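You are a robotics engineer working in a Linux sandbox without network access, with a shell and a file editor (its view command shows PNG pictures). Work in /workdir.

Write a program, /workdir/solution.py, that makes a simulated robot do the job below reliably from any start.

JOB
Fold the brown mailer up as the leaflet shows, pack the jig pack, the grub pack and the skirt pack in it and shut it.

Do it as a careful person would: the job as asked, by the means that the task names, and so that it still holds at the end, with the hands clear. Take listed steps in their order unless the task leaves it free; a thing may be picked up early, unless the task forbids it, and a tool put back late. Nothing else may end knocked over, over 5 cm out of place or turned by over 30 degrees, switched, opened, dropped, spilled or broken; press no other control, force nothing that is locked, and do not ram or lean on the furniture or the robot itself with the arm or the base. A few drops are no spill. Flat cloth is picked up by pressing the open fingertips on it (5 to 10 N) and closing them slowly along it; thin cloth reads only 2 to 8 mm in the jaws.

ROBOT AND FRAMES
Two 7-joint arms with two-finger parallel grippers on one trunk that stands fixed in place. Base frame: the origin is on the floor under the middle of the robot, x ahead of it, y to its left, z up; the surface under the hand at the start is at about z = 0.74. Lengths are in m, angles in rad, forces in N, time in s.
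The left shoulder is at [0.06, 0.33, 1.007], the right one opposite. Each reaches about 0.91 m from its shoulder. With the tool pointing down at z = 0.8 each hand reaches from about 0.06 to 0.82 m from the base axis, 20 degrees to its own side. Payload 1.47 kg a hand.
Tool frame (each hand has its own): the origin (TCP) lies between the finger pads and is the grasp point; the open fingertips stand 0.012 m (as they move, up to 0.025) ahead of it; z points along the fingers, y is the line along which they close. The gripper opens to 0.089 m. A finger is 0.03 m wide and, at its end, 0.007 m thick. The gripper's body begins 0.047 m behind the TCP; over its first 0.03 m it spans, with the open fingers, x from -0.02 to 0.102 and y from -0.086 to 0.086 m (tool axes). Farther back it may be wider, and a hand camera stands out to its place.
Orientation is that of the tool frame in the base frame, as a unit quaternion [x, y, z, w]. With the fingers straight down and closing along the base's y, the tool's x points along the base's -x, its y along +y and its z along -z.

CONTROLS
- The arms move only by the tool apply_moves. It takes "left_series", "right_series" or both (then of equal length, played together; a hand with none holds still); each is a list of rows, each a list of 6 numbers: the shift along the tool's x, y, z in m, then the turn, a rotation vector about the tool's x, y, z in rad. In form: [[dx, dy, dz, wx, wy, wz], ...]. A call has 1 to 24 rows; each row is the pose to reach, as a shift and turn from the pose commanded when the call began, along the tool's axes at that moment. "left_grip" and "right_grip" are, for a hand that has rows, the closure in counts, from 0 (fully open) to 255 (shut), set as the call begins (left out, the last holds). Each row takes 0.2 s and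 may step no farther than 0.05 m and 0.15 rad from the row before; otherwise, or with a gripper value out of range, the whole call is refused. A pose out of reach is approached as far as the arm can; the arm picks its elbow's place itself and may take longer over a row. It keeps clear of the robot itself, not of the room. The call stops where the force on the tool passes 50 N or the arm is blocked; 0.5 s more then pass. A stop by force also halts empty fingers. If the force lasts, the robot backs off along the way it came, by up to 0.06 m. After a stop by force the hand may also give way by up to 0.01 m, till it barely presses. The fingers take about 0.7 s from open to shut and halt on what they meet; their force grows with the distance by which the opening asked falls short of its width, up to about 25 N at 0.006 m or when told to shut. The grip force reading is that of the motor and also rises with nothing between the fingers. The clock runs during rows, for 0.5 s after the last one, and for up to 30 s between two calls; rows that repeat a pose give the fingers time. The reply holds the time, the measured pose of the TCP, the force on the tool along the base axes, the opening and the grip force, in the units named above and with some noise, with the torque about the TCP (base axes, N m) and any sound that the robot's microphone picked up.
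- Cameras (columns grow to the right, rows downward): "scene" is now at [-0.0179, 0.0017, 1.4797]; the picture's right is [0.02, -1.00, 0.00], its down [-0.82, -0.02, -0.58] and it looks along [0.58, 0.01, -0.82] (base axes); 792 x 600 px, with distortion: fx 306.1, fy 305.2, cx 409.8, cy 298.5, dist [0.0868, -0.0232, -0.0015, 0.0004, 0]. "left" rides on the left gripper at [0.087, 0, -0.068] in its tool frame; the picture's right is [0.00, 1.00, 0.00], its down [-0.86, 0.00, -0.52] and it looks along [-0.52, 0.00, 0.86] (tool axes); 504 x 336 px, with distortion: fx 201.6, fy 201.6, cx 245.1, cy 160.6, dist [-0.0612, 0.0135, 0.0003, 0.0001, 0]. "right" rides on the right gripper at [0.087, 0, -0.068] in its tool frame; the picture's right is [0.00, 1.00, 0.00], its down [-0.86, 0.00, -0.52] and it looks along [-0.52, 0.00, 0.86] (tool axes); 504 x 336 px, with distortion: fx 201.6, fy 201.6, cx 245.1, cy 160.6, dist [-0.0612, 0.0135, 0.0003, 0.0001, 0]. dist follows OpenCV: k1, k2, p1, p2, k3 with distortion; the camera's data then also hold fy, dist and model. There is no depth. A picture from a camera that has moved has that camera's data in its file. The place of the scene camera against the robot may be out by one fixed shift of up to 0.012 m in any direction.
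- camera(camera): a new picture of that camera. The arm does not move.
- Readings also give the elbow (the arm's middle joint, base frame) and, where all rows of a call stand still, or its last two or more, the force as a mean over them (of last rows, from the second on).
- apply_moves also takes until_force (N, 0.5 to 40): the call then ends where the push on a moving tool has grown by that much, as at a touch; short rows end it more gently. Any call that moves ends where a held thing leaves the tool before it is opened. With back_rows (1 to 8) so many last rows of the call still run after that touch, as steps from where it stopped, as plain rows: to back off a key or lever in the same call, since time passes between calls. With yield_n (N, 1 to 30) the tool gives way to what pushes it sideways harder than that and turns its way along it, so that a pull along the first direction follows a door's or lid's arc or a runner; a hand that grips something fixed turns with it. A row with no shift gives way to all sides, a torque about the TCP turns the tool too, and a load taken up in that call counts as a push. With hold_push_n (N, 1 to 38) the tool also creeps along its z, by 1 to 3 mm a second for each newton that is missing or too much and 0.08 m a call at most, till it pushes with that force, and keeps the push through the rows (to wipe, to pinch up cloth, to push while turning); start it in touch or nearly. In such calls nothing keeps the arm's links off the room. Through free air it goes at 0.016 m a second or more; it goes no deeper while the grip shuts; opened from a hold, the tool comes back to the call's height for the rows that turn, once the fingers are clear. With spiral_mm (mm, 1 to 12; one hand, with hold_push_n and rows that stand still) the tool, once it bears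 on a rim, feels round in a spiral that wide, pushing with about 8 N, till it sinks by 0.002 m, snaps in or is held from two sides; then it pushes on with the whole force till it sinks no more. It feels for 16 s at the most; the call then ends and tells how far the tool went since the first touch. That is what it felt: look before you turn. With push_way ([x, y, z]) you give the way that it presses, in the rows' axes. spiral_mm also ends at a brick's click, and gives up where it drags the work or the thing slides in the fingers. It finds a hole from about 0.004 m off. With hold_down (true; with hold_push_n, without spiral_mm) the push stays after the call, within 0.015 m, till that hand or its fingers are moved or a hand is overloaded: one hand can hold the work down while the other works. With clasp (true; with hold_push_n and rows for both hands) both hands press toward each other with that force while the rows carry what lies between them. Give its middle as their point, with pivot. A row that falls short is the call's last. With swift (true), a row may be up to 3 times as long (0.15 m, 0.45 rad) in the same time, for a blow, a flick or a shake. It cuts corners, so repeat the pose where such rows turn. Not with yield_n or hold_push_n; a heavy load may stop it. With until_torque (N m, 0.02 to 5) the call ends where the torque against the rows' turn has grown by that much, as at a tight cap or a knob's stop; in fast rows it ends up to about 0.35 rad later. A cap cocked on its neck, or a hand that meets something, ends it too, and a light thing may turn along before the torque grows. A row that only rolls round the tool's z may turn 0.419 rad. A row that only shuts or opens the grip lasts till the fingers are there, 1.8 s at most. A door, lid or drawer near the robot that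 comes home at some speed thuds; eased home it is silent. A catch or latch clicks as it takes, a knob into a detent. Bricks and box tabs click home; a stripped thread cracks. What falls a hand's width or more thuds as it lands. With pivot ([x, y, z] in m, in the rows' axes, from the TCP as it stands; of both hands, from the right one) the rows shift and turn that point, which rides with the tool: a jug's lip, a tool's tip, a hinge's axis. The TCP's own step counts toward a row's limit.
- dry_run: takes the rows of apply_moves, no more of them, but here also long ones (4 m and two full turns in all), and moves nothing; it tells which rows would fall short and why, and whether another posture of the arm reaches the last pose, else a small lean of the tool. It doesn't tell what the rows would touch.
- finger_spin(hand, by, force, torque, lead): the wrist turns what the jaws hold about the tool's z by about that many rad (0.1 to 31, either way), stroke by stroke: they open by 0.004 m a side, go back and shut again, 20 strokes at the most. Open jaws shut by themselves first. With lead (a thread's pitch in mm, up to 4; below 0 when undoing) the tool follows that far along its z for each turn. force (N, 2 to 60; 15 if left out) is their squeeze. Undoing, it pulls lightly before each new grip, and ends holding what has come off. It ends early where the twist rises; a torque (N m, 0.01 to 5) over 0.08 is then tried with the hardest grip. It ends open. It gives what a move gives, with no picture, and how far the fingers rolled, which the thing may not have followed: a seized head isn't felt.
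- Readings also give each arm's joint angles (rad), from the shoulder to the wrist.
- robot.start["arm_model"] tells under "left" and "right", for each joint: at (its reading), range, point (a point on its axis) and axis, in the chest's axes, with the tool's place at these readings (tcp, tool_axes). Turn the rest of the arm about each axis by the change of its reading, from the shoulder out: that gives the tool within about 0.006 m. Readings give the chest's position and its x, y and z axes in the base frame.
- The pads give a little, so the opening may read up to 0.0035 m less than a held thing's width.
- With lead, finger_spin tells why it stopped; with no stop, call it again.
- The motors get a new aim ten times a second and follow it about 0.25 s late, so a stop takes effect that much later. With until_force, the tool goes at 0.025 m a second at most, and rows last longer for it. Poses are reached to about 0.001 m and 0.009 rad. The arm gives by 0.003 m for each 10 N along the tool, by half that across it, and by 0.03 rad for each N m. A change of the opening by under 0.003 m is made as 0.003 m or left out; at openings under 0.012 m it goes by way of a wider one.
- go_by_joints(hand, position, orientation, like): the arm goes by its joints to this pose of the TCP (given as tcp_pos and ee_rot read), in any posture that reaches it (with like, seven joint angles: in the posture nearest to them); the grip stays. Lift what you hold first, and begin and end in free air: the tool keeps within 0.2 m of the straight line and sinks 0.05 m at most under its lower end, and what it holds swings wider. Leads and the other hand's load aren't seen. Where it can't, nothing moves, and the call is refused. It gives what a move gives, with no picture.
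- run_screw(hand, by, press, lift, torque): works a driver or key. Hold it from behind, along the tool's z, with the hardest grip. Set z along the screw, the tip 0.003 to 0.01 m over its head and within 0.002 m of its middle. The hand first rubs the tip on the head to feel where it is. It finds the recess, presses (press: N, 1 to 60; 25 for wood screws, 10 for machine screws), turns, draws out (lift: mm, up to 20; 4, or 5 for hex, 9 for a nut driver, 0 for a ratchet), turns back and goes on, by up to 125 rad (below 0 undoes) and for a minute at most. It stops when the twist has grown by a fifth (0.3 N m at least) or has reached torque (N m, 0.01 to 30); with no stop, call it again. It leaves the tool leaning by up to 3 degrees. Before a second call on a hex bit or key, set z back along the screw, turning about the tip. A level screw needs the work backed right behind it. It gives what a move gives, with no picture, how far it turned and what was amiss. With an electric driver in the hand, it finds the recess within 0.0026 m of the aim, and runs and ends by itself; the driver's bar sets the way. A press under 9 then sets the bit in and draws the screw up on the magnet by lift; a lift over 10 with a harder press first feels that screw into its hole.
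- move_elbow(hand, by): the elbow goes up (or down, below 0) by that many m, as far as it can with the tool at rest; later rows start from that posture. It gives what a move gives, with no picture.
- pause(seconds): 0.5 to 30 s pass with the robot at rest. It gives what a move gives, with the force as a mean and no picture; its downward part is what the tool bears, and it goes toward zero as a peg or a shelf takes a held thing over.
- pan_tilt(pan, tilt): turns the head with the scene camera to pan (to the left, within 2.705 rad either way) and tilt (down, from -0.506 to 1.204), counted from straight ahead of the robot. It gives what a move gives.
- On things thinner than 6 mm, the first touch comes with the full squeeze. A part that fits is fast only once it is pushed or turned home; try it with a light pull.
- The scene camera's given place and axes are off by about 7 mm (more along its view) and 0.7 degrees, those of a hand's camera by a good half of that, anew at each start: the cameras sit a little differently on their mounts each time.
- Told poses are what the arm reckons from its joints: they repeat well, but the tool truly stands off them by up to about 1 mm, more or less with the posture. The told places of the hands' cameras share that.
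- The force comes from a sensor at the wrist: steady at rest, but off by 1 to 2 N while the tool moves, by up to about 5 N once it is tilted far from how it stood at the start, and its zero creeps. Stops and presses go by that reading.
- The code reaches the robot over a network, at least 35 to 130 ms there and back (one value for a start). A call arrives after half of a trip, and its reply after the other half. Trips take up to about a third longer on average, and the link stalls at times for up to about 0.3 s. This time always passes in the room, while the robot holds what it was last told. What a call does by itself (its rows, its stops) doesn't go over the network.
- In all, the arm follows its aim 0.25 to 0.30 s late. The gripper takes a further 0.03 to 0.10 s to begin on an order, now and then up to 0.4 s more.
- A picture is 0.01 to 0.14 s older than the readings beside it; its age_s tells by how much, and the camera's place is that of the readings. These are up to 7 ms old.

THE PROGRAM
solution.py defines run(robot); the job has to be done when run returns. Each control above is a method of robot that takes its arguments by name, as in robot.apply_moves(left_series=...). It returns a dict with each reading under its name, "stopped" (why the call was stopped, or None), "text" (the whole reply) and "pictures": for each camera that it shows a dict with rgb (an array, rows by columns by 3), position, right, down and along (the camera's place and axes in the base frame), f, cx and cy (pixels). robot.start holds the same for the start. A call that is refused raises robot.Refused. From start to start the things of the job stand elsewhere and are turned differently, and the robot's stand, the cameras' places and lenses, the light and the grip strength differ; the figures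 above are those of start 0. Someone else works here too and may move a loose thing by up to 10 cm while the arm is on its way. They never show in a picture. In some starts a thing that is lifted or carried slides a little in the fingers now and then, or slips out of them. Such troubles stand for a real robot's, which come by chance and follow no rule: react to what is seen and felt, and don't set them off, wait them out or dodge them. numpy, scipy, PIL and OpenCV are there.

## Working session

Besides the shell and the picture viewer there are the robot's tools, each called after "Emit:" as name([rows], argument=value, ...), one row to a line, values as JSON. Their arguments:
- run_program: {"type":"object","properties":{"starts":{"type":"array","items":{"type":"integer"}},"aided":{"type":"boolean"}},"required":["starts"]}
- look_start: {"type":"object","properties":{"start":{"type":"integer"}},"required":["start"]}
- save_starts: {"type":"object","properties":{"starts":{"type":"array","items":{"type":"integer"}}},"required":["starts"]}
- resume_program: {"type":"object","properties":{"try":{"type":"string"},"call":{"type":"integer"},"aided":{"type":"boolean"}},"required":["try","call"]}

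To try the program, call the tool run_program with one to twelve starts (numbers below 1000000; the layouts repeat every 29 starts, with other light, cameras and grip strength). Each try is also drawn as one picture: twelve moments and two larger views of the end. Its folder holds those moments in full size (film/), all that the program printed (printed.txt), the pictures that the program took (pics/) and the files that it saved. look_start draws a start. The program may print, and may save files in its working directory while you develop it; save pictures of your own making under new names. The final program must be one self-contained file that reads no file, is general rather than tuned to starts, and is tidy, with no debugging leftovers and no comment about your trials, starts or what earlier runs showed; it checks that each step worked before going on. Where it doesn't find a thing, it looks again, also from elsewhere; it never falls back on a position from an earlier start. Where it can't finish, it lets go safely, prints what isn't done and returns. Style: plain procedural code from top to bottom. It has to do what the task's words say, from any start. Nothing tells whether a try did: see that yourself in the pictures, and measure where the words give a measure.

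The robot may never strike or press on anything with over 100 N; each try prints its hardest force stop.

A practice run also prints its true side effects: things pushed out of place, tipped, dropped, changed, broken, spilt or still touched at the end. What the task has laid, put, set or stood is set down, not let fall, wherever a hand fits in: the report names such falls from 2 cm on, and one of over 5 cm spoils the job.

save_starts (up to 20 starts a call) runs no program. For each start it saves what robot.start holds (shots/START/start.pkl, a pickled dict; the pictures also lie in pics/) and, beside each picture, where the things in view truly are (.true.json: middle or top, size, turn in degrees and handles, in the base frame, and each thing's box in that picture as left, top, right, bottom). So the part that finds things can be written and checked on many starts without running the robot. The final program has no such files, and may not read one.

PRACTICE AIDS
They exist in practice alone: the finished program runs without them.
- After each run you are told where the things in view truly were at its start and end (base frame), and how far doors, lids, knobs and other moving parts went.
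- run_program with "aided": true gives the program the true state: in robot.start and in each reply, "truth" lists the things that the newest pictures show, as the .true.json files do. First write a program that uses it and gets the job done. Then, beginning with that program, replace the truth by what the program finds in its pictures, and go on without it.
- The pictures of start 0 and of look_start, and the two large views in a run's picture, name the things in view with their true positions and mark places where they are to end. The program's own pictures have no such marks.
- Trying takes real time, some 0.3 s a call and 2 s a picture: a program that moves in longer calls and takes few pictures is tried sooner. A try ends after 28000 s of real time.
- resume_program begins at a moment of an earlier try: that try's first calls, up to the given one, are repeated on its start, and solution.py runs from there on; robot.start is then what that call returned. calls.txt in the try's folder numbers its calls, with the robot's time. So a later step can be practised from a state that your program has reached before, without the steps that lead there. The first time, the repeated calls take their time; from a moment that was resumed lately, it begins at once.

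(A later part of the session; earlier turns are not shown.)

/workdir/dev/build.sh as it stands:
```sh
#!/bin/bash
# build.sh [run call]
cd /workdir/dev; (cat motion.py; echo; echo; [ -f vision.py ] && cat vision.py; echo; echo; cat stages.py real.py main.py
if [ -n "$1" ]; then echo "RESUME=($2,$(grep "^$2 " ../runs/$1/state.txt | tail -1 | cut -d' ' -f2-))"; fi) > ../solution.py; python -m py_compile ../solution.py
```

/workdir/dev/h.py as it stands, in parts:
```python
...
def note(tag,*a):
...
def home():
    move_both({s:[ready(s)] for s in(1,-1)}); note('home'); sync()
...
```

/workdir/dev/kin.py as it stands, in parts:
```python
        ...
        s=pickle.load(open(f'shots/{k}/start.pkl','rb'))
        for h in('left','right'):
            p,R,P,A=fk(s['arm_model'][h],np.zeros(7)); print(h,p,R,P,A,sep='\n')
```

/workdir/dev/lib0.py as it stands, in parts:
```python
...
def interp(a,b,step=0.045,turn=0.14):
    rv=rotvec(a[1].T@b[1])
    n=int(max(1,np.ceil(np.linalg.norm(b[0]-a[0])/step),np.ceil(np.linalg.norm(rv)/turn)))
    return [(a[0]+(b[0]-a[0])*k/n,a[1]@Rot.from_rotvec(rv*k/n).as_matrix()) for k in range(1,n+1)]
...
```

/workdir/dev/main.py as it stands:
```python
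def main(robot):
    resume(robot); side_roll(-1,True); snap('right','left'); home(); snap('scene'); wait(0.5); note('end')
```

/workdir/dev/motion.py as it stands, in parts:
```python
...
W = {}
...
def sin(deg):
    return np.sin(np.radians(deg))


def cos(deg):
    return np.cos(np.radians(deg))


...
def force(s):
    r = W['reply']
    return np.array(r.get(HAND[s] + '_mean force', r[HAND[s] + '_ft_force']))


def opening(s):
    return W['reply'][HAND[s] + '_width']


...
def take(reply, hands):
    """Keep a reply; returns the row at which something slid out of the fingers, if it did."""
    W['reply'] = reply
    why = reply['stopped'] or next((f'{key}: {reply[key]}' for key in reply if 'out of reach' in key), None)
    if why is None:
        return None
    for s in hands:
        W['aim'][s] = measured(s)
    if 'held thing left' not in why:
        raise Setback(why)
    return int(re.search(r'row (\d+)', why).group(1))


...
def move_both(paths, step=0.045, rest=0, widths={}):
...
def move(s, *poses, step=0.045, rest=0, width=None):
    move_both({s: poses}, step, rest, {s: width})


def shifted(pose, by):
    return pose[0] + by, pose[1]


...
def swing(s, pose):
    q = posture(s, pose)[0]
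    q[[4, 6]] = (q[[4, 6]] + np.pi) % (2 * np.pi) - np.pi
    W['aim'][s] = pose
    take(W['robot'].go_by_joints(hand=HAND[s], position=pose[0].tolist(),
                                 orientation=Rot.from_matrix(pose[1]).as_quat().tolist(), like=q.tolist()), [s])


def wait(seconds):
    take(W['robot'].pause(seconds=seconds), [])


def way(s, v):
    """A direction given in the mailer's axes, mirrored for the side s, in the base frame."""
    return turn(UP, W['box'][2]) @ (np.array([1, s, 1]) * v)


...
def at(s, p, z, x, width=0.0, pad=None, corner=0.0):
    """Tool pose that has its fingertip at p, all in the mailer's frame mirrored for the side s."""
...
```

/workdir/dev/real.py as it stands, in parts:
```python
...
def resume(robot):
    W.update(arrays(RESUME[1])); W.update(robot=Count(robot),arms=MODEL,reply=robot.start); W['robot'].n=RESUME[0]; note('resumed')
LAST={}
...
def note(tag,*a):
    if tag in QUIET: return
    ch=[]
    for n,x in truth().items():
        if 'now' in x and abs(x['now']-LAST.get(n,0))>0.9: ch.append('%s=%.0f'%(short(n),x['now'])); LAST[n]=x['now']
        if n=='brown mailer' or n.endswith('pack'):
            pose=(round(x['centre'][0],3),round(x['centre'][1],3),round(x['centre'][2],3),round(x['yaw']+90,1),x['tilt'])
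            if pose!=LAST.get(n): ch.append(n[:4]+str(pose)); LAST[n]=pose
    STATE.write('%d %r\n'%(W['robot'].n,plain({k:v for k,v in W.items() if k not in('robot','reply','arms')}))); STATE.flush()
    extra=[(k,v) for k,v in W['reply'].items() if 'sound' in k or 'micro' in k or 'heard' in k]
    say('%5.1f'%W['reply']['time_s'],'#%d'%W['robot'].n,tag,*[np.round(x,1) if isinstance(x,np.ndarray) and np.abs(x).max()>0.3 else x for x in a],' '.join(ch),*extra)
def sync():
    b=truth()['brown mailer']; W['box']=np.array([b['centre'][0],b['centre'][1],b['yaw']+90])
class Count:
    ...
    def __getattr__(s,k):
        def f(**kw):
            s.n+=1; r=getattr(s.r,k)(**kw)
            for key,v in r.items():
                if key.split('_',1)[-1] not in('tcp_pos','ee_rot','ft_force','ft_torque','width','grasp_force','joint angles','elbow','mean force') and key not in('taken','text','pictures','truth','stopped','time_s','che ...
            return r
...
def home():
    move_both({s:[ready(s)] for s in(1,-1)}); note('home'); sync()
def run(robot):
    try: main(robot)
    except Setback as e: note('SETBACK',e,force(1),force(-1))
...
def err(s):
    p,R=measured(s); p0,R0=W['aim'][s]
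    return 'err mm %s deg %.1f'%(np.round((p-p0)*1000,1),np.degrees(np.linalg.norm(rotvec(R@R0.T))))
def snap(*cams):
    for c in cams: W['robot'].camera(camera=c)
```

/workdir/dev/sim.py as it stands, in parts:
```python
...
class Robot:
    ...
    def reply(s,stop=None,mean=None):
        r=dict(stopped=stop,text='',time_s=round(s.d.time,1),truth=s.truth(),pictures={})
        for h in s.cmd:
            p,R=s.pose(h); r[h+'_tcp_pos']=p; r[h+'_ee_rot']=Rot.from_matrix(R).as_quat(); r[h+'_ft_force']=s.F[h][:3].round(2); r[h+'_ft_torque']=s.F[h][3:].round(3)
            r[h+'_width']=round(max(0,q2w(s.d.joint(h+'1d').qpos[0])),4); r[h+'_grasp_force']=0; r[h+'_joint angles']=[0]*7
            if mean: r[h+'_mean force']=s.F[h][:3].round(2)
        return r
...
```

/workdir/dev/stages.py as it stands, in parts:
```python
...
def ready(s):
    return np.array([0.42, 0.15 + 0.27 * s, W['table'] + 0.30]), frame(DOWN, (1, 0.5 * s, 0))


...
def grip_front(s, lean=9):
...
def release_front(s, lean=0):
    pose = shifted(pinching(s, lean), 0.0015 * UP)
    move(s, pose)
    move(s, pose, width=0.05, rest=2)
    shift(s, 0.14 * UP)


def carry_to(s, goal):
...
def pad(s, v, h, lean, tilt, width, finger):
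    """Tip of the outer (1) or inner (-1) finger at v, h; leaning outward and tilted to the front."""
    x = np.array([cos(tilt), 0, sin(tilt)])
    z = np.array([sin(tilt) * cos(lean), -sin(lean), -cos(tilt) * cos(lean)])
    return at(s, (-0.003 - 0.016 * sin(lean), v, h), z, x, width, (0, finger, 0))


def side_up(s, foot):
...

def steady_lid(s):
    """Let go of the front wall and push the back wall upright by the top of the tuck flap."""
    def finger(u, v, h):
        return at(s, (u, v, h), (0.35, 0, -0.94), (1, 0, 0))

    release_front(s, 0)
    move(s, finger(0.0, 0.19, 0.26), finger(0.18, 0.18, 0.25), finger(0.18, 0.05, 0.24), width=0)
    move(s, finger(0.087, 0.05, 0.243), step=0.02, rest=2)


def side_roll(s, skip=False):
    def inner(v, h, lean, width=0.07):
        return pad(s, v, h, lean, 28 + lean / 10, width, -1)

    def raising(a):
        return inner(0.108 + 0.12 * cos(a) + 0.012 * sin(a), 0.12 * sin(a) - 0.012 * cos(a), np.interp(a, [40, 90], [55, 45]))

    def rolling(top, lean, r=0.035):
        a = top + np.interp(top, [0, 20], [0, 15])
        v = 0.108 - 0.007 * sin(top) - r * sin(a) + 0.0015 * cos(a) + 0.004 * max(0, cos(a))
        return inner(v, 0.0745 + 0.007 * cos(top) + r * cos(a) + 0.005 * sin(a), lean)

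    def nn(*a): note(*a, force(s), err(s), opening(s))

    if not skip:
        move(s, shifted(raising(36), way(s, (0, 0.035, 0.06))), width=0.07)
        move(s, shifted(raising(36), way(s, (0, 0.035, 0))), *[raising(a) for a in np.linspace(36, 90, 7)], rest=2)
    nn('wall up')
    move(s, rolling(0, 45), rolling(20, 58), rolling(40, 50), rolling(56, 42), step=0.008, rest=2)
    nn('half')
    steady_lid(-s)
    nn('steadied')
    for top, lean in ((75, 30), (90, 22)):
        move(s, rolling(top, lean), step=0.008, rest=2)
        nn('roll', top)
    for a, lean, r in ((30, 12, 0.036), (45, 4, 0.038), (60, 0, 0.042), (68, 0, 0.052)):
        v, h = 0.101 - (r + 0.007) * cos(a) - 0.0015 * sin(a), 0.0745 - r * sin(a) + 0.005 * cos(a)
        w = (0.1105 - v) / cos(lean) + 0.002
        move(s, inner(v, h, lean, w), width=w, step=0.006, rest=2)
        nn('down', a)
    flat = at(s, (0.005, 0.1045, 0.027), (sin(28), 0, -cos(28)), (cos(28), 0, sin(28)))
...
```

Emit:
resume_program(try="031_start9", call=127, aided=true)

```text
start 9: the program ran to its end; ended at 297 s after 31 calls; force stops 0; side effects: none; picture: runs/040_start9/film.png
truly, at the start (base frame, m): brown mailer middle [0.573, 0.24, 0.741], turned -78.0 degrees; jig pack middle [0.682, -0.175, 0.76], turned -175.0 degrees; brown mailer inside top [0.577, 0.241, 0.743], turned -78.0 degrees; grub pack middle [0.694, -0.254, 0.76], turned -172.0 degrees; skirt pack middle [0.705, -0.334, 0.76], turned -168.0 degrees; brown mailer front wall middle [0.472, 0.219, 0.741], turned to 0.0 degrees (shut 90.0, open 0.0); brown mailer left front ear middle [0.446, 0.352, 0.741], turned to -0.0 degrees (shut 90.0, open 0.0); brown mailer right front ear middle [0.501, 0.087, 0.741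], turned to -0.0 degrees (shut 90.0, open 0.0); brown mailer left outer wall middle [0.543, 0.382, 0.741], turned to 0.0 degrees (shut 90.0, open 0.0); brown mailer right outer wall middle [0.602, 0.098, 0.741], turned to 0.0 degrees (shut 90.0, open 0.0); brown mailer left wall top middle [0.535, 0.421, 0.741], turned to 0.0 degrees (shut 90.0, open 0.0); brown mailer back wall middle [0.674, 0.261, 0.741], turned to -0.0 degrees (shut 90.0, open 0.0); brown mailer right wall top middle [0.61, 0.059, 0.741], turned to 0.0 degrees (shut 90.0, open 0.0); brown mailer left inner wall middle [0.527, 0.46, 0.741], turned to 0.0 degrees (shut 90.0, open 0.0); brown mailer left back ear middle [0.645, 0.393, 0.741], turned to 0.0 degrees (shut 90.0, open 0.0); brown mailer right inner wall middle [0.618, 0.021, 0.741], turned to 0.0 degrees (shut 90.0, open 0.0)
truly, at the end (base frame, m): brown mailer middle [0.513, 0.252, 0.741], turned -88.0 degrees; jig pack middle [0.682, -0.175, 0.76], turned -175.0 degrees; brown mailer inside top [0.517, 0.252, 0.743], turned -88.0 degrees; grub pack middle [0.694, -0.254, 0.76], turned -172.0 degrees; skirt pack middle [0.705, -0.334, 0.76], turned -168.0 degrees; brown mailer left lid wing middle [0.571, 0.379, 0.88], turned to 1.1 degrees (shut 90.0, open 0.0); brown mailer tuck flap middle [0.571, 0.254, 0.977], turned to 1.4 degrees (shut 90.0, open 0.0); brown mailer left front ear middle [0.472, 0.355, 0.778], turned to 91.0 degrees (shut 90.0, open 0.0); brown mailer lid middle [0.576, 0.254, 0.879], turned to 1.3 degrees (shut 90.0, open 0.0); brown mailer left back ear middle [0.546, 0.361, 0.776], turned to 84.1 degrees (shut 90.0, open 0.0); brown mailer left wall top middle [0.507, 0.437, 0.742], turned to 0.5 degrees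 (shut 90.0, open 0.0); brown mailer left outer wall middle [0.509, 0.397, 0.742], turned to 0.0 degrees (shut 90.0, open 0.0); brown mailer front wall middle [0.446, 0.25, 0.778], turned to 87.9 degrees (shut 90.0, open 0.0); brown mailer left inner wall middle [0.506, 0.476, 0.742], turned to 0.5 degrees (shut 90.0, open 0.0); brown mailer right lid wing middle [0.58, 0.13, 0.88], turned to 0.7 degrees (shut 90.0, open 0.0); brown mailer back wall middle [0.579, 0.254, 0.778], turned to 91.0 degrees (shut 90.0, open 0.0)
truly, parts that move: brown mailer front wall turns from 90 (shut) to 0 (open) degrees: 0 at the start, 0 to 90.1 on the way, 87.9 at the end; brown mailer left front ear turns from 90 (shut) to 0 (open) degrees: -0 at the start, -0 to 91.7 on the way, 91 at the end; brown mailer right front ear turns from 90 (shut) to 0 (open) degrees: -0 at the start, -0 to 91.2 on the way, 89.6 at the end; brown mailer left outer wall turns from 90 (shut) to 0 (open) degrees: 0 at the start, 0 to 0.4 on the way, 0 at the end; brown mailer right outer wall turns from 90 (shut) to 0 (open) degrees: 0 at the start, 0 to 90.4 on the way, 89.7 at the end; brown mailer left wall top turns from 90 (shut) to 0 (open) degrees: 0 at the start, 0 to 0.7 on the way, 0.5 at the end; brown mailer back wall turns from 90 (shut) to 0 (open) degrees: -0 at the start, -0 to 91.1 on the way, 91 at the end; brown mailer right wall top turns from 90 (shut) to 0 (open) degrees: 0 at the start, 0 to 98.4 on the way, 80.5 at the end
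```

```bash
cd /workdir; cat runs/040*/log.txt
```

```text
249.6 #127 resumed brow(0.499, 0.25, 0.742, 0.0, 0) jig (0.682, -0.175, 0.76, -85.0, 0) RIW=4 FW=90 LFE=92 RWT=4 RLW=1 ROW=87 LBE=85 RFE=91 RBE=89 BW=78
249.6 #127 wall up [-0.4 -0.9  0.5] err mm [-0.1  0.5  0.1] deg 0.2 0.0698 
253.6 #128 half [-0.7 -2.6  2.3] err mm [-0.8  0.2  0.6] deg 0.5 0.071 brow(0.499, 0.252, 0.741, 0.0, 0) RWT=60 RIW=12 ROW=90 RBE=97
265.6 #133 steadied [-0.2 -0.   2.6] err mm [0.1 0.  0.3] deg 0.2 0.0706 brow(0.499, 0.254, 0.741, 0.0, 0) RWT=62 RIW=9 RBE=90 lid=1 FW=86 BW=91 LLW=1
267.0 #134 roll 75 [-0.  -0.7  1.7] err mm [-0.1  0.4  0.1] deg 0.3 0.071 brow(0.5, 0.255, 0.741, 0.0, 0) RWT=84 RIW=8
268.2 #135 roll 90 [-0.4 -0.6  2.1] err mm [ 0.3 -0.2  1.2] deg 0.4 0.071 brow(0.502, 0.255, 0.741, 1.0, 0) RWT=98 RIW=10
269.8 #136 down 30 [-0.7 -0.   2.2] err mm [0.4 0.1 0.5] deg 0.3 0.0507 brow(0.504, 0.253, 0.741, 2.0, 0) RIW=20
271.0 #137 down 45 [-1.1  0.4  2.4] err mm [-0.3  0.5  0.8] deg 0.3 0.0452 brow(0.505, 0.25, 0.741, 2.0, 0) RIW=31
272.4 #138 down 60 [-0.1  0.6  2.1] err mm [-0.2 -0.   0.2] deg 0.2 0.0374 brow(0.505, 0.249, 0.741, 3.0, 0) RIW=46
274.0 #139 down 68 [-0.4  0.8  2.3] err mm [0.6 0.1 1. ] deg 0.4 0.0347 brow(0.506, 0.249, 0.741, 3.0, 0) RIW=55
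276.0 #140 flat [-1.1  0.3  3.3] err mm [0.2 0.2 1.4] deg 1.1 0.0222 brow(0.513, 0.246, 0.741, 3.0, 0) RFE=90 RIW=80 ROW=90 RWT=86 lid=4
277.2 #141 rise [-1.6 -0.8  2.4] err mm [0.1 0.5 0.4] deg 1.0 0.0222 brow(0.513, 0.246, 0.742, 3.0, 0) RIW=82 RWT=85
278.4 #142 rise [-1.3 -0.4  1.3] err mm [-1.2  0.4 -1.1] deg 0.4 0.0105 brow(0.516, 0.251, 0.742, 1.0, 0) RIW=110 RWT=69
281.4 #144 press [-4.3 -2.6 10.5] err mm [0.1 0.8 6.5] deg 0.2 0.0097 brow(0.518, 0.252, 0.741, 0.0, 0) RIW=111 TF=1 lid=5
282.8 #145 press [-5.8 -4.4 16.2] err mm [ 0.4  1.1 10.5] deg 0.3 0.0097 brow(0.519, 0.252, 0.741, 0.0, 0)
284.2 #146 press [-7.4 -5.8 20.7] err mm [ 0.8  1.4 14.4] deg 0.5 0.0097 
285.6 #147 press [-7.7 -5.1 25.1] err mm [ 2.2  2.5 18.1] deg 1.0 0.0097 brow(0.52, 0.253, 0.742, 0.0, 0)
   NOTE #148 heard : click, click
287.0 #148 press [-7.5 -5.9 28.2] err mm [ 2.3  2.6 20.6] deg 1.3 0.0097 brow(0.521, 0.254, 0.742, 0.0, 0) RIW=100 RWT=80 FW=87 ('heard', 'click, click')
289.2 #150 unloaded [-0.2  1.2  2.4] err mm [-0.1  0.8  0.8] deg 0.7 0.0097 brow(0.518, 0.252, 0.742, 0.0, 0)
290.6 #151 opened [-0.4  0.1  0.6] err mm [-0.4  0.1  0.1] deg 0.2 0.0304 brow(0.515, 0.251, 0.741, 1.0, 0) RIW=99 FW=88 lid=4
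293.2 #153 side brow(0.513, 0.252, 0.741, 2.0, 0) lid=1
295.4 #156 home 
296.5 #158 end grub(0.694, -0.254, 0.76, -82.0, 0) skir(0.705, -0.334, 0.76, -78.0, 0)
real 99 s
```

```bash
cd /workdir; python - <<'E'
s=open('dev/stages.py').read()
i=s.index("def steady_lid(s):")
s=s[:i]+'''def steady_lid(s):
    """Let go of the front wall and push the back wall upright by the top of the tuck flap."""
    def finger(u, v, h):
        return at(s, (u, v, h), (0.35, 0, -0.94), (1, 0, 0))

    release_front(s, 0)
    move(s, finger(0.0, 0.19, 0.26), finger(0.18, 0.18, 0.25), finger(0.18, 0.05, 0.24), width=0)
    move(s, finger(0.083, 0.05, 0.243), step=0.02, rest=2)


def astride(s, h):
    """Fingers on either side of the rolled side wall, tilted so that the camera clears the lid."""
    return at(s, (-0.003, 0.1045, h), (sin(26), 0, -cos(26)), (1, 0, 0))


def side_roll(s, skip=False):
    def inner(v, h, lean, width=0.07):
        return pad(s, v, h, lean, 26 + lean / 8, width, -1)

    def raising(a):
        return inner(0.108 + 0.12 * cos(a) + 0.012 * sin(a), 0.12 * sin(a) - 0.012 * cos(a), np.interp(a, [40, 90], [55, 45]))

    def rolling(top, lean, r=0.035):
        a = top + np.interp(top, [0, 20], [0, 15])
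        v = 0.108 - 0.007 * sin(top) - r * sin(a) + 0.0015 * cos(a) + 0.004 * max(0, cos(a))
        return inner(v, 0.0745 + 0.007 * cos(top) + r * cos(a) + 0.005 * sin(a), lean)

    def nn(*a): note(*a, force(s), err(s), opening(s))

    if not skip:
        move(s, shifted(raising(36), way(s, (0, 0.035, 0.06))), width=0.07)
        move(s, shifted(raising(36), way(s, (0, 0.035, 0))), *[raising(a) for a in np.linspace(36, 90, 7)], rest=2)
    nn('wall up')
    move(s, rolling(0, 45), rolling(20, 58), rolling(40, 50), rolling(56, 42), rolling(75, 30), rolling(90, 22), step=0.008, rest=2)
    nn('over')
    for a, lean, r in ((30, 12, 0.036), (45, 4, 0.038), (60, 0, 0.042), (68, 0, 0.054)):
        v, h = 0.101 - (r + 0.007) * cos(a) - 0.0015 * sin(a), 0.0745 - r * sin(a) + 0.005 * cos(a)
        w = (0.1105 - v) / cos(lean) + 0.002
        move(s, inner(v, h, lean, w), width=w, step=0.006, rest=2)
        nn('down', a)
    move(s, astride(s, 0.025), width=0, step=0.004, rest=3)
    nn('squeeze')
    for rise in (0.004, 0.008, 0.0, 0.008, 0.0, 0.008):
        if opening(s) < 0.012:
            break
        move(s, astride(s, 0.025 + rise), step=0.002, rest=3)
        nn('rise')
    move(s, astride(s, 0.028), step=0.004)
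    move(s, astride(s, 0.028), width=0.015, rest=2)
    nn('eased')
    steady_lid(-s)
    nn('steadied')
    W['heard'] = ''
    move(s, astride(s, 0.028), width=0.0105, rest=3)
    nn('closed')
    for h in np.arange(0.018, -0.006, -0.004):
        move(s, astride(s, h), step=0.004, rest=2)
        nn('press')
        if 'click' in W['heard'] or force(s)[2] > 30:
            break
    move(s, astride(s, 0.025), step=0.004, rest=2)
    nn('unloaded')
    move(s, astride(s, 0.025), width=0.03, rest=2)
    nn('opened')
    move_both({s: [shifted(astride(s, 0.13), way(s, (-0.04, 0, 0)))], -s: [shifted(W['aim'][-s], way(-s, (0.03, 0, 0.07)))]})
    note('side')
'''
open('dev/stages.py','w').write(s)
m=open('dev/motion.py').read()
m=m.replace("    W['reply'] = reply\n    why","    W['reply'] = reply\n    W['heard'] = W.get('heard', '') + str(reply.get('heard', ''))\n    why")
open('dev/motion.py','w').write(m)
open('dev/main.py','w').write('''def main(robot):
    resume(robot); side_roll(-1,True); home()
    grip_front(-1,3); carry_to(-1,np.array([0.5,0.15,0])); side_up(1,0.1095); side_roll(1); home(); snap('scene'); wait(0.5); note('end')
''')
E
dev/build.sh 031_start9 127
```

```text
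(no output)
```

Emit:
resume_program(try="031_start9", call=127, aided=true)

```text
start 9: the program ran to its end; ended at 314 s after 37 calls; force stops 0; side effects: lure box front is still touched; picture: runs/041_start9/film.png
truly, at the start (base frame, m): brown mailer middle [0.573, 0.24, 0.741], turned -78.0 degrees; jig pack middle [0.682, -0.175, 0.76], turned -175.0 degrees; brown mailer inside top [0.577, 0.241, 0.743], turned -78.0 degrees; grub pack middle [0.694, -0.254, 0.76], turned -172.0 degrees; skirt pack middle [0.705, -0.334, 0.76], turned -168.0 degrees; brown mailer front wall middle [0.472, 0.219, 0.741], turned to 0.0 degrees (shut 90.0, open 0.0); brown mailer left front ear middle [0.446, 0.352, 0.741], turned to -0.0 degrees (shut 90.0, open 0.0); brown mailer right front ear middle [0.501, 0.087, 0.741], turned to -0.0 degrees (shut 90.0, open 0.0); brown mailer left outer wall middle [0.543, 0.382, 0.741], turned to 0.0 degrees (shut 90.0, open 0.0); brown mailer right outer wall middle [0.602, 0.098, 0.741], turned to 0.0 degrees (shut 90.0, open 0.0); brown mailer left wall top middle [0.535, 0.421, 0.741], turned to 0.0 degrees (shut 90.0, open 0.0); brown mailer back wall middle [0.674, 0.261, 0.741], turned to -0.0 degrees (shut 90.0, open 0.0); brown mailer right wall top middle [0.61, 0.059, 0.741], turned to 0.0 degrees (shut 90.0, open 0.0); brown mailer left inner wall middle [0.527, 0.46, 0.741], turned to 0.0 degrees (shut 90.0, open 0.0); brown mailer left back ear middle [0.645, 0.393, 0.741], turned to 0.0 degrees (shut 90.0, open 0.0); brown mailer right inner wall middle [0.618, 0.021, 0.741], turned to 0.0 degrees (shut 90.0, open 0.0)
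truly, at the end (base frame, m): brown mailer middle [0.492, 0.159, 0.749], turned -88.0 degrees; jig pack middle [0.682, -0.175, 0.76], turned -175.0 degrees; brown mailer inside top [0.496, 0.16, 0.75], turned -88.0 degrees; skirt pack middle [0.705, -0.334, 0.76], turned -168.0 degrees; brown mailer front wall middle [0.425, 0.157, 0.784], turned to 89.6 degrees (shut 90.0, open 0.0); brown mailer right front ear middle [0.459, 0.052, 0.781], turned to 89.6 degrees (shut 90.0, open 0.0); brown mailer right inner wall middle [0.495, 0.057, 0.784], turned to 95.6 degrees (shut 90.0, open 0.0); brown mailer right wall top middle [0.495, 0.052, 0.819], turned to 83.8 degrees (shut 90.0, open 0.0); brown mailer right outer wall middle [0.495, 0.05, 0.783], turned to 89.7 degrees (shut 90.0, open 0.0); brown mailer right back ear middle [0.532, 0.055, 0.782], turned to 89.6 degrees (shut 90.0, open 0.0); brown mailer back wall middle [0.559, 0.16, 0.786], turned to 89.4 degrees (shut 90.0, open 0.0); brown mailer left front ear middle [0.452, 0.261, 0.787], turned to 91.5 degrees (shut 90.0, open 0.0); brown mailer lid middle [0.558, 0.158, 0.888], turned to 0.6 degrees (shut 90.0, open 0.0); brown mailer left inner wall middle [0.486, 0.383, 0.756], turned to 0.5 degrees (shut 90.0, open 0.0); brown mailer right lid wing middle [0.561, 0.033, 0.885], turned to 1.0 degrees (shut 90.0, open 0.0); brown mailer left wall top middle [0.487, 0.344, 0.754], turned to 0.6 degrees (shut 90.0, open 0.0)
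truly, parts that move: brown mailer front wall turns from 90 (shut) to 0 (open) degrees: 0 at the start, 0 to 90 on the way, 89.6 at the end; brown mailer left front ear turns from 90 (shut) to 0 (open) degrees: -0 at the start, -0 to 91.7 on the way, 91.5 at the end; brown mailer right front ear turns from 90 (shut) to 0 (open) degrees: -0 at the start, -0 to 90.7 on the way, 89.6 at the end; brown mailer left outer wall turns from 90 (shut) to 0 (open) degrees: 0 at the start, 0 to 0.4 on the way, 0.3 at the end; brown mailer right outer wall turns from 90 (shut) to 0 (open) degrees: 0 at the start, 0 to 90.4 on the way, 89.7 at the end; brown mailer left wall top turns from 90 (shut) to 0 (open) degrees: 0 at the start, 0 to 0.7 on the way, 0.6 at the end; brown mailer back wall turns from 90 (shut) to 0 (open) degrees: -0 at the start, -0 to 89.5 on the way, 89.4 at the end; brown mailer right wall top turns from 90 (shut) to 0 (open) degrees: 0 at the start, 0 to 85.1 on the way, 83.8 at the end
```

```bash
cd /workdir; cat runs/041*/log.txt
```

```text
249.6 #127 resumed brow(0.499, 0.25, 0.742, 0.0, 0) jig (0.682, -0.175, 0.76, -85.0, 0) RIW=4 FW=90 LFE=92 RWT=4 RLW=1 ROW=87 LBE=85 RFE=91 RBE=89 BW=78
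249.6 #127 wall up [-0.4 -0.9  0.5] err mm [-0.1  0.5  0.1] deg 0.2 0.0698 
254.2 #128 over [ 0.1 -1.1  1.8] err mm [-0.4  0.2  0.8] deg 0.3 0.0706 brow(0.499, 0.251, 0.741, 0.0, 0) RWT=55 ROW=90 RIW=57 RBE=93 BW=78
255.8 #129 down 30 [-0.2  0.4  1.8] err mm [-0.1  0.2  0.3] deg 0.1 0.0507 brow(0.499, 0.25, 0.741, 0.0, 0) RWT=54 RIW=68 ROW=88 RBE=89
257.1 #130 down 45 [-0.8  0.1  3.3] err mm [-0.1  1.2  2.1] deg 0.4 0.0449 RWT=52 RIW=80
   NOTE #131 stopped in row 4 (right hand) : the held thing left the tool; the commanded pose is now the measured one
259.4 #132 down 60 [0.  1.3 3.7] err mm [0.6 1.6 2.9] deg 0.3 0.0374 RIW=98 RWT=47 ROW=89 BW=80
   NOTE #133 stopped in row 4 (right hand) : the held thing left the tool; the commanded pose is now the measured one
262.2 #134 down 68 [0.  2.1 3.5] err mm [1.4 1.8 4.3] deg 0.3 0.0347 RIW=106
264.0 #135 squeeze [0.5 3.  4.1] err mm [0.2 1.9 3.8] deg 0.5 0.0168 brow(0.499, 0.249, 0.741, 0.0, 0) RIW=118 ROW=90 RWT=54 RFE=90 BW=81
265.9 #136 rise [ 0.1 -1.  -1.4] err mm [ 0.6 -0.2 -0.2] deg 0.6 0.0094 brow(0.499, 0.25, 0.742, 0.0, 0) RIW=122 RWT=58 RBE=90 BW=82
268.1 #138 eased [-0.3  0.7  0.4] err mm [0.2 0.2 0.9] deg 0.3 0.0152 brow(0.499, 0.249, 0.742, 0.0, 0) RIW=120 RWT=55
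278.5 #143 steadied [-0.5 -0.1  0.1] err mm [ 0.1 -0.2  0.5] deg 0.4 0.0156 brow(0.495, 0.248, 0.741, 2.0, 0) TF=1 FW=86 BW=89 lid=3 LLW=1
280.1 #144 closed [-0.7 -0.5  0.3] err mm [-0.1 -0.3  0.4] deg 0.5 0.0113 brow(0.495, 0.25, 0.742, 1.0, 0) RIW=121 RWT=56
   NOTE #145 stopped in row 4 (right hand) : the held thing left the tool; the commanded pose is now the measured one
283.0 #146 press [-1.7 -1.7  8. ] err mm [ 1.5 -0.   4.6] deg 0.4 0.0109 brow(0.497, 0.25, 0.742, 1.0, 0) RIW=120 RWT=59
284.4 #147 press [-3.9 -3.8 12.9] err mm [1.6 0.3 8.1] deg 0.5 0.0109 brow(0.497, 0.25, 0.741, 1.0, 0) RIW=118 RWT=61
285.8 #148 press [-4.2 -5.3 18. ] err mm [ 2.   0.8 11.1] deg 0.5 0.0113 brow(0.497, 0.251, 0.741, 1.0, 0) RIW=109 RWT=69
287.1 #149 press [-5.6 -6.1 23.3] err mm [ 2.1  0.9 14.9] deg 0.7 0.0113 
   NOTE #150 stopped in row 4 (right hand) : the held thing left the tool; the commanded pose is now the measured one
   NOTE #151 heard : click, click
290.3 #151 press [-6.  -5.6 27.7] err mm [ 3.3  2.8 17.2] deg 0.7 0.0109 brow(0.496, 0.253, 0.741, 2.0, 0) RIW=96 RWT=84 FW=88 lid=2 ('heard', 'click, click')
292.5 #152 unloaded [-0.9 -0.4 -0.2] err mm [ 0.9  0.2 -1.3] deg 0.3 0.0101 brow(0.497, 0.251, 0.744, 1.0, 1)
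294.1 #153 opened [-0.9 -0.1  0.2] err mm [ 1.2  0.4 -0.9] deg 0.6 0.0296 brow(0.496, 0.251, 0.741, 1.0, 0) BW=90
295.3 #154 side brow(0.496, 0.251, 0.741, 2.0, 0)
297.3 #155 home 
304.9 #158 gripped [-0.3 -0.   0.4] 0.0027 brow(0.499, 0.252, 0.743, 2.0, 1) lid=1
307.2 #160 upright [-0.0002 -0.0004 -0.0014] brow(0.499, 0.251, 0.742, 2.0, 0) FW=89
   NOTE #162 the right forearm leant on something, up to 14 N : 
310.1 #162 carried [-1.3 -0.7  3.2] brow(0.502, 0.152, 0.742, 0.0, 0)
   NOTE #163 the right forearm leant on something, up to 15 N : 
   NOTE #164 the right forearm leant on something, up to 55 N : 
   NOTE #164 hardest press of base, trunk or arm so far : 55 N
   NOTE #164 stops so far : 1
   NOTE #164 stopped in row 2 (right hand) : the arm was blocked (forearm on something outside); the commanded pose is now the measured one
313.6 #164 SETBACK stopped in row 2 (right hand): the arm was blocked (forearm on something outside); the commanded pose is now the measured one [-0.3  0.8 -0.3] [-0.6  0.  -1. ] brow(0.492, 0.159, 0.749, 2.0, 2)
real 174 s
```

View /workdir/runs/041_start9/film.png

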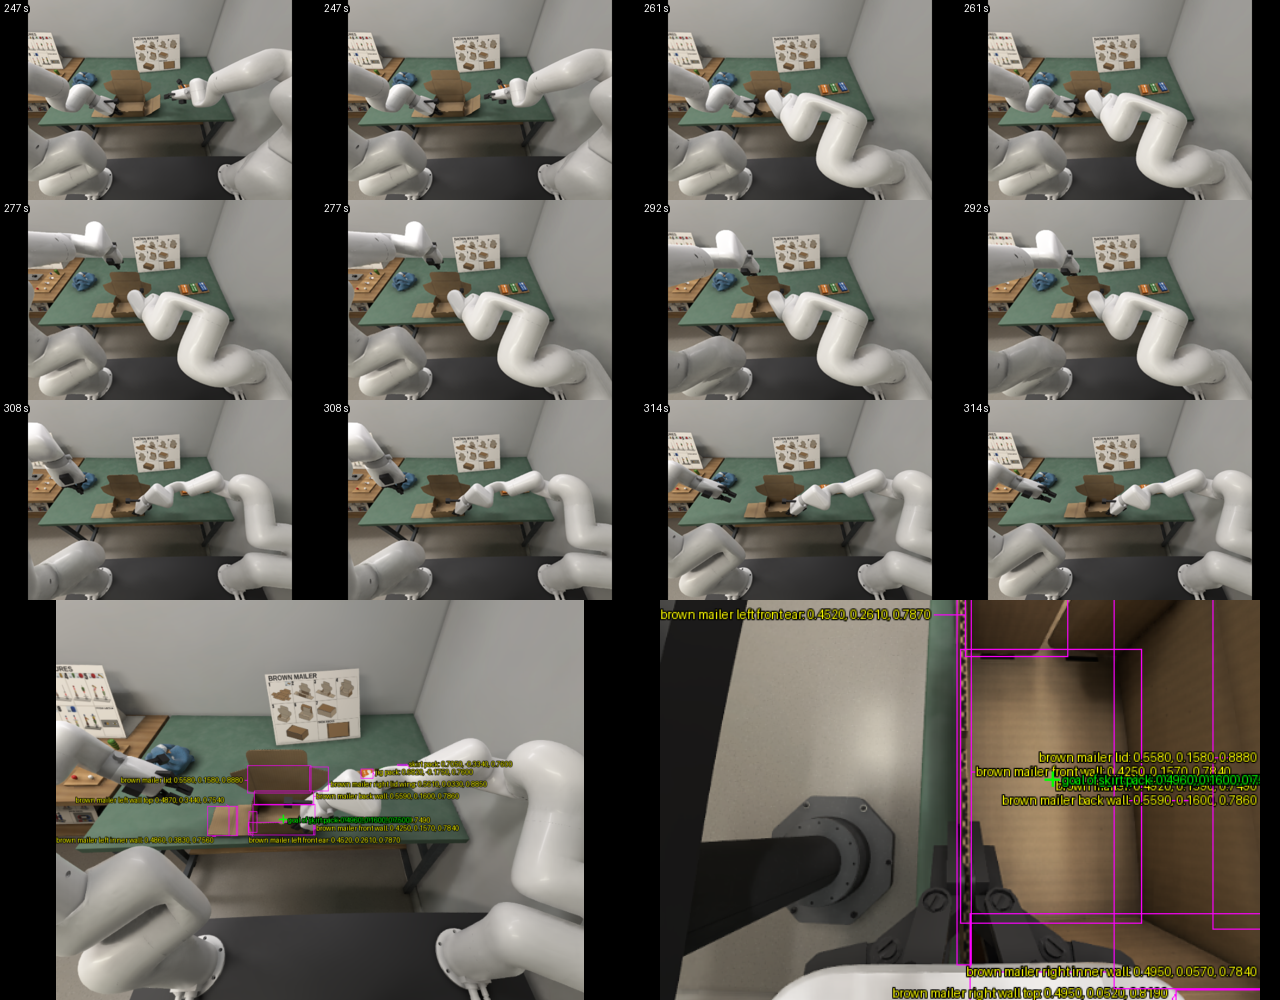

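```bash
cd /workdir; tail -12 runs/041*/calls.txt | cut -c1-400
```

```text
153 294.1 s apply_moves
154 295.3 s apply_moves
155 297.3 s apply_moves
156 301.1 s apply_moves
157 302.9 s apply_moves
158 304.9 s apply_moves
159 306.1 s apply_moves
160 307.2 s apply_moves
161 308.1 s apply_moves
162 310.1 s apply_moves
163 311.9 s apply_moves
164 313.6 s apply_moves
```

```bash
cd /workdir; python - <<'E'
s=open('dev/real.py').read()
s=s.replace("    move_both({s:[ready(s)] for s in(1,-1)}); note('home'); sync()","    move_both({s:[ready(s)] for s in(1,-1)})\n    for s in(1,-1): swing(s,ready(s))\n    note('home'); sync()")
s=s.replace("    extra=[(k,v)","""    for h in('left','right'):
        e=np.round(W['reply'].get(h+'_elbow',LAST.get(h,np.zeros(3))),2)
        if np.abs(e-LAST.get(h,0)).max()>0.06: ch.append('elbow%s%s'%(h[0].upper(),e)); LAST[h]=e
    extra=[(k,v)""")
s=s.replace("if 'sound' in k or 'micro' in k or 'heard' in k]","if 'sound' in k]").replace("and 'joints allow' not in key","and 'joints allow' not in key and 'held thing left' not in str(v)")
open('dev/real.py','w').write(s)
E
dev/build.sh 031_start9 127
```

```text
(no output)
```

Emit:
resume_program(try="031_start9", call=127, aided=true)

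```text
start 9: the program ran to its end; ended at 375 s after 68 calls; force stops 0; side effects: none; picture: runs/042_start9/film.png
truly, at the start (base frame, m): brown mailer middle [0.573, 0.24, 0.741], turned -78.0 degrees; jig pack middle [0.682, -0.175, 0.76], turned -175.0 degrees; brown mailer inside top [0.577, 0.241, 0.743], turned -78.0 degrees; grub pack middle [0.694, -0.254, 0.76], turned -172.0 degrees; skirt pack middle [0.705, -0.334, 0.76], turned -168.0 degrees; brown mailer front wall middle [0.472, 0.219, 0.741], turned to 0.0 degrees (shut 90.0, open 0.0); brown mailer left front ear middle [0.446, 0.352, 0.741], turned to -0.0 degrees (shut 90.0, open 0.0); brown mailer right front ear middle [0.501, 0.087, 0.741], turned to -0.0 degrees (shut 90.0, open 0.0); brown mailer left outer wall middle [0.543, 0.382, 0.741], turned to 0.0 degrees (shut 90.0, open 0.0); brown mailer right outer wall middle [0.602, 0.098, 0.741], turned to 0.0 degrees (shut 90.0, open 0.0); brown mailer left wall top middle [0.535, 0.421, 0.741], turned to 0.0 degrees (shut 90.0, open 0.0); brown mailer back wall middle [0.674, 0.261, 0.741], turned to -0.0 degrees (shut 90.0, open 0.0); brown mailer right wall top middle [0.61, 0.059, 0.741], turned to 0.0 degrees (shut 90.0, open 0.0); brown mailer left inner wall middle [0.527, 0.46, 0.741], turned to 0.0 degrees (shut 90.0, open 0.0); brown mailer left back ear middle [0.645, 0.393, 0.741], turned to 0.0 degrees (shut 90.0, open 0.0); brown mailer right inner wall middle [0.618, 0.021, 0.741], turned to 0.0 degrees (shut 90.0, open 0.0)
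truly, at the end (base frame, m): brown mailer middle [0.498, 0.149, 0.741], turned -91.0 degrees; jig pack middle [0.682, -0.175, 0.76], turned -175.0 degrees; brown mailer inside top [0.502, 0.149, 0.743], turned -91.0 degrees; grub pack middle [0.694, -0.254, 0.76], turned -172.0 degrees; skirt pack middle [0.705, -0.334, 0.76], turned -168.0 degrees; brown mailer right lid wing middle [0.559, 0.023, 0.88], turned to 0.9 degrees (shut 90.0, open 0.0); brown mailer left lid wing middle [0.565, 0.272, 0.88], turned to 1.1 degrees (shut 90.0, open 0.0); brown mailer right wall top middle [0.495, 0.043, 0.815], turned to 83.7 degrees (shut 90.0, open 0.0); brown mailer left wall top middle [0.5, 0.254, 0.815], turned to 82.2 degrees (shut 90.0, open 0.0); brown mailer tuck flap middle [0.56, 0.147, 0.977], turned to 1.2 degrees (shut 90.0, open 0.0); brown mailer right front ear middle [0.459, 0.044, 0.777], turned to 89.6 degrees (shut 90.0, open 0.0); brown mailer left front ear middle [0.464, 0.255, 0.777], turned to 89.6 degrees (shut 90.0, open 0.0); brown mailer right outer wall middle [0.495, 0.04, 0.778], turned to 89.7 degrees (shut 90.0, open 0.0); brown mailer left outer wall middle [0.5, 0.257, 0.778], turned to 89.7 degrees (shut 90.0, open 0.0); brown mailer left inner wall middle [0.5, 0.25, 0.779], turned to 97.2 degrees (shut 90.0, open 0.0); brown mailer right back ear middle [0.531, 0.043, 0.777], turned to 89.6 degrees (shut 90.0, open 0.0)
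truly, parts that move: brown mailer front wall turns from 90 (shut) to 0 (open) degrees: 0 at the start, 0 to 90.2 on the way, 90.1 at the end; brown mailer left front ear turns from 90 (shut) to 0 (open) degrees: -0 at the start, -0 to 91.7 on the way, 89.6 at the end; brown mailer right front ear turns from 90 (shut) to 0 (open) degrees: -0 at the start, -0 to 90.7 on the way, 89.6 at the end; brown mailer left outer wall turns from 90 (shut) to 0 (open) degrees: 0 at the start, 0 to 90.2 on the way, 89.7 at the end; brown mailer right outer wall turns from 90 (shut) to 0 (open) degrees: 0 at the start, 0 to 90.4 on the way, 89.7 at the end; brown mailer left wall top turns from 90 (shut) to 0 (open) degrees: 0 at the start, 0 to 98.2 on the way, 82.2 at the end; brown mailer back wall turns from 90 (shut) to 0 (open) degrees: -0 at the start, -0 to 89.9 on the way, 89.9 at the end; brown mailer right wall top turns from 90 (shut) to 0 (open) degrees: 0 at the start, 0 to 85.1 on the way, 83.7 at the end
```

```bash
cd /workdir; cat runs/042*/log.txt
```

```text
249.6 #127 resumed brow(0.499, 0.25, 0.742, 0.0, 0) jig (0.682, -0.175, 0.76, -85.0, 0) RIW=4 FW=90 LFE=92 RWT=4 RLW=1 ROW=87 LBE=85 RFE=91 RBE=89 BW=78 elbowL[0.15 0.36 1.29] elbowR[ 0.07 -0.15  1.24]
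249.6 #127 wall up [-0.4 -0.9  0.5] err mm [-0.1  0.5  0.1] deg 0.2 0.0698 
254.2 #128 over [ 0.1 -1.1  1.8] err mm [-0.4  0.2  0.8] deg 0.3 0.0706 brow(0.499, 0.251, 0.741, 0.0, 0) RWT=55 ROW=90 RIW=57 RBE=93 BW=78 elbowR[ 0.15 -0.15  1.22]
255.8 #129 down 30 [-0.2  0.4  1.8] err mm [-0.1  0.2  0.3] deg 0.1 0.0507 brow(0.499, 0.25, 0.741, 0.0, 0) RWT=54 RIW=68 ROW=88 RBE=89
257.1 #130 down 45 [-0.8  0.1  3.3] err mm [-0.1  1.2  2.1] deg 0.4 0.0449 RWT=52 RIW=80 elbowR[ 0.08 -0.09  1.18]
259.4 #132 down 60 [0.  1.3 3.7] err mm [0.6 1.6 2.9] deg 0.3 0.0374 RIW=98 RWT=47 ROW=89 BW=80
262.2 #134 down 68 [0.  2.1 3.5] err mm [1.4 1.8 4.3] deg 0.3 0.0347 RIW=106
264.0 #135 squeeze [0.5 3.  4.1] err mm [0.2 1.9 3.8] deg 0.5 0.0168 brow(0.499, 0.249, 0.741, 0.0, 0) RIW=118 ROW=90 RWT=54 RFE=90 BW=81
265.9 #136 rise [ 0.1 -1.  -1.4] err mm [ 0.6 -0.2 -0.2] deg 0.6 0.0094 brow(0.499, 0.25, 0.742, 0.0, 0) RIW=122 RWT=58 RBE=90 BW=82
268.1 #138 eased [-0.3  0.7  0.4] err mm [0.2 0.2 0.9] deg 0.3 0.0152 brow(0.499, 0.249, 0.742, 0.0, 0) RIW=120 RWT=55
280.1 #143 steadied [-1.  -0.1  0.1] err mm [ 0.1 -0.2  0.5] deg 0.4 0.0156 brow(0.495, 0.248, 0.742, 2.0, 0) RIW=119 TF=1 FW=86 BW=89 lid=3 LLW=1 elbowL[0.08 0.31 1.3 ]
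281.7 #144 closed [-1.1 -0.2  0.3] err mm [-0.  -0.1  0.5] deg 0.5 0.0113 brow(0.495, 0.25, 0.742, 2.0, 0) RIW=121 RWT=56
284.4 #146 press [-1.1 -1.7  7.6] err mm [1.4 0.2 4.6] deg 0.3 0.0109 brow(0.496, 0.251, 0.742, 1.0, 0) RIW=120 RWT=59
285.8 #147 press [-4.2 -4.3 13.8] err mm [1.7 0.6 8. ] deg 0.3 0.0109 brow(0.496, 0.251, 0.741, 1.0, 0) RIW=115 RWT=63
287.2 #148 press [-4.7 -4.2 17.8] err mm [ 2.1  0.8 11.4] deg 0.4 0.0113 brow(0.496, 0.251, 0.741, 2.0, 0) RIW=109 RWT=69
288.6 #149 press [-5.6 -6.2 23. ] err mm [ 2.2  0.9 15.2] deg 0.5 0.0109 
   NOTE #151 heard : click, click
291.8 #151 press [-7.9 -6.5 29.2] err mm [ 2.6  2.8 17.4] deg 0.7 0.0109 brow(0.495, 0.253, 0.741, 3.0, 0) RIW=95 RWT=85 FW=88 lid=2
294.0 #152 unloaded [-0.7  0.  -0.6] err mm [ 1.1 -0.7 -1.1] deg 0.4 0.0101 brow(0.497, 0.25, 0.744, 1.0, 1)
295.6 #153 opened [-0.6 -0.1 -0.2] err mm [ 1.1  0.2 -1.1] deg 0.5 0.0308 brow(0.496, 0.251, 0.741, 2.0, 0) RWT=84
296.9 #154 side 
303.5 #157 home elbowL[0.   0.32 1.3 ] elbowR[ 0.05 -0.34  1.3 ]
311.0 #160 gripped [-0.17 -0.16  0.1 ] 0.0027 brow(0.497, 0.251, 0.742, 2.0, 1) elbowR[ 0.22 -0.2   1.22]
313.4 #162 upright [-0.0003 -0.0003 -0.0018] brow(0.497, 0.252, 0.742, 2.0, 0) FW=90 lid=1
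317.0 #164 carried [-0.5 -0.3  2.4] brow(0.501, 0.15, 0.742, 0.0, 0)
319.9 #166 rolled [-0.3 -0.5  1.7] brow(0.501, 0.148, 0.754, 0.0, 7) elbowL[0.18 0.39 1.27] elbowR[ 0.22 -0.27  1.25]
322.1 #167 under [-0.4  0.4 -0.2] 
323.7 #168 level [-0.1  0.9 -0.7] [-0.7 -0.8  1.9] brow(0.501, 0.15, 0.742, 0.0, 0) LIW=4 LWT=5 LOW=9
326.9 #169 wall up [0.4 0.5 0.5] brow(0.501, 0.149, 0.742, 0.0, 0) LIW=6 LWT=6 LOW=86 LBE=89 elbowL[0.04 0.3  1.3 ]
328.7 #170 wall free [0.1 0.2 0.1] brow(0.501, 0.15, 0.742, 0.0, 0) LIW=1 LWT=1 LOW=39
332.9 #172 wall up [ 0.4  1.3 -0.5] err mm [-0.6  0.1 -0. ] deg 0.3 0.0698 brow(0.501, 0.149, 0.741, 0.0, 0) LIW=3 LWT=4 LOW=84 elbowL[0.14 0.35 1.29]
336.1 #173 over [-0.2  0.7  2.2] err mm [-0.8 -0.5  0.2] deg 0.4 0.071 brow(0.502, 0.149, 0.741, -1.0, 0) LWT=97 LOW=90 LIW=9
337.7 #174 down 30 [-0.2  0.3  2.9] err mm [0.6 0.2 0.4] deg 0.4 0.0507 brow(0.501, 0.149, 0.741, -1.0, 0) LWT=98 LIW=19 LOW=89
339.2 #175 down 45 [ 1.3 -1.2  2.4] err mm [-0.  -0.4  0.1] deg 0.4 0.0452 brow(0.501, 0.15, 0.742, 0.0, 0) LIW=32
340.6 #176 down 60 [-0.  -1.3  2.2] err mm [-0.3 -0.5 -0. ] deg 0.3 0.0374 LIW=48 LFE=91 elbowL[0.13 0.26 1.29]
342.2 #177 down 68 [ 0.7 -1.5  1.4] err mm [-0.3  0.2  0.3] deg 0.2 0.0347 brow(0.501, 0.15, 0.741, 0.0, 0) LIW=58
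344.0 #178 squeeze [-1.  -0.6 10.4] err mm [0.8 0.9 3.5] deg 0.3 0.0094 brow(0.502, 0.15, 0.742, 0.0, 0) LIW=109 LFE=90 LWT=72
346.4 #180 eased [ 0.3 -0.1  0.1] err mm [0.1 0.8 0.2] deg 0.2 0.0152 brow(0.501, 0.15, 0.741, 0.0, 0) LIW=100 LWT=79
359.2 #185 steadied [ 0.5 -0.1  0.3] err mm [-0.1  0.7  0.2] deg 0.2 0.0152 brow(0.498, 0.149, 0.741, -1.0, 0) lid=3
360.8 #186 closed [ 0.5 -0.2  0.3] err mm [-0.1  0.7  0.3] deg 0.3 0.0105 brow(0.498, 0.15, 0.741, -1.0, 0)
   NOTE #187 heard : click, click
362.4 #187 press [-2.2 -0.6 10.2] err mm [ 0.6 -0.3  2.6] deg 0.2 0.0105 brow(0.498, 0.149, 0.742, -1.0, 0) LIW=97 LWT=82
363.8 #188 unloaded [ 0.2  0.2 -0.4] err mm [ 0.5 -0.2 -0.6] deg 0.2 0.0109 brow(0.498, 0.149, 0.743, -1.0, 1)
365.2 #189 opened [0.3 0.1 0.2] err mm [ 0.5 -0.2 -0.2] deg 0.2 0.0308 brow(0.498, 0.149, 0.741, -1.0, 0) BW=90 lid=2
366.9 #190 side elbowL[-0.03  0.19  1.26] elbowR[ 0.23 -0.2   1.22]
373.5 #193 home elbowL[0.01 0.32 1.3 ] elbowR[ 0.05 -0.34  1.3 ]
374.6 #195 end grub(0.694, -0.254, 0.76, -82.0, 0) skir(0.705, -0.334, 0.76, -78.0, 0)
real 309 s
```

```bash
cd /workdir; ls runs/00[2-6]*/pics | head -80; ls pics dev/*.png; ls /tmp/*.png | head -40
```

```text
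runs/002_start1/pics:
000_left.json
000_left.png
000_right.json
000_right.png
000_scene.json
000_scene.png
003_right.json
003_right.png
006_right.json
006_right.png
008_right.json
008_right.png
009_scene.json
009_scene.png

runs/003_start1/pics:
000_left.json
000_left.png
000_right.json
000_right.png
000_scene.json
000_scene.png
003_left.json
003_left.png
006_left.json
006_left.png
009_left.json
009_left.png
012_left.json
012_left.png
014_left.json
014_left.png
016_left.json
016_left.png
018_left.json
018_left.png
021_left.json
021_left.png
023_left.json
023_left.png
025_left.json
025_left.png
029_right.json
029_right.png
031_right.json
031_right.png
037_right.json
037_right.png

runs/004_start1/pics:
000_left.json
000_left.png
000_right.json
000_right.png
000_scene.json
000_scene.png
007_right.json
007_right.png
011_right.json
011_right.png
014_right.json
014_right.png
019_right.json
019_right.png
022_right.json
022_right.png
026_right.json
026_right.png
027_scene.json
027_scene.png

runs/005_start1/pics:
000_left.json
000_left.png
000_right.json
000_right.png
000_scene.json
000_scene.png
008_right.json
dev/a.png
dev/m0.png
dev/m1.png

pics:
/tmp/s.png
```

```bash
cd /workdir; python dev/sheet.py 3 1 'runs/002_start1/pics/00[368]_right.png'; cat dev/sheet.py dev/vis.py
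```

```text
import sys,glob,cv2,numpy as np
fs=[f for a in sys.argv[3:] for f in sorted(glob.glob(a))]; cols=int(sys.argv[1]); sc=float(sys.argv[2])
F=[cv2.resize(cv2.imread(f),(int(504*sc),int(336*sc)),interpolation=cv2.INTER_AREA) for f in fs]
F=[np.clip((x/255.)**0.7*255,0,255).astype(np.uint8) for x in F]
for x,f in zip(F,fs): cv2.putText(x,f.split('/')[-1][:-4],(3,14),0,0.45,(0,255,255))
F+=[F[0]*0]*(-len(F)%cols)
cv2.imwrite('/tmp/s.png',np.vstack([np.hstack(F[i:i+cols]) for i in range(0,len(F),cols)]))
import cv2,json,numpy as np,glob
def load(f):
    c=json.load(open(f.replace('.png','.json'))); c={k:(np.array(v) if isinstance(v,list) else v) for k,v in c.items()}
    c['rgb']=cv2.imread(f)[:,:,::-1].copy(); return c
def project(c,P):
    d=np.asarray(P,float)-c['position']; z=d@c['along']; x=d@c['right']/z; y=d@c['down']/z
    k1,k2,p1,p2,k3=c['dist']; r2=x*x+y*y; g=1+k1*r2+k2*r2**2+k3*r2**3
    xd=x*g+2*p1*x*y+p2*(r2+2*x*x); yd=y*g+p1*(r2+2*y*y)+2*p2*x*y
    uv=np.stack([c['cx']+c['f']*xd,c['cy']+c['fy']*yd],-1)
    uv[(z<=0.01)|(r2>3.2)]=-1e4
    return uv
def ortho(c,x0,x1,y0,y1,z,res):
    xs=np.arange(x1,x0,-res); ys=np.arange(y1,y0,-res)
    X,Y=np.meshgrid(xs,ys,indexing='ij'); P=np.stack([X,Y,np.full_like(X,z)],-1)
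    uv=project(c,P).astype(np.float32)
    return cv2.remap(c['rgb'],uv[...,0],uv[...,1],cv2.INTER_CUBIC),uv
```

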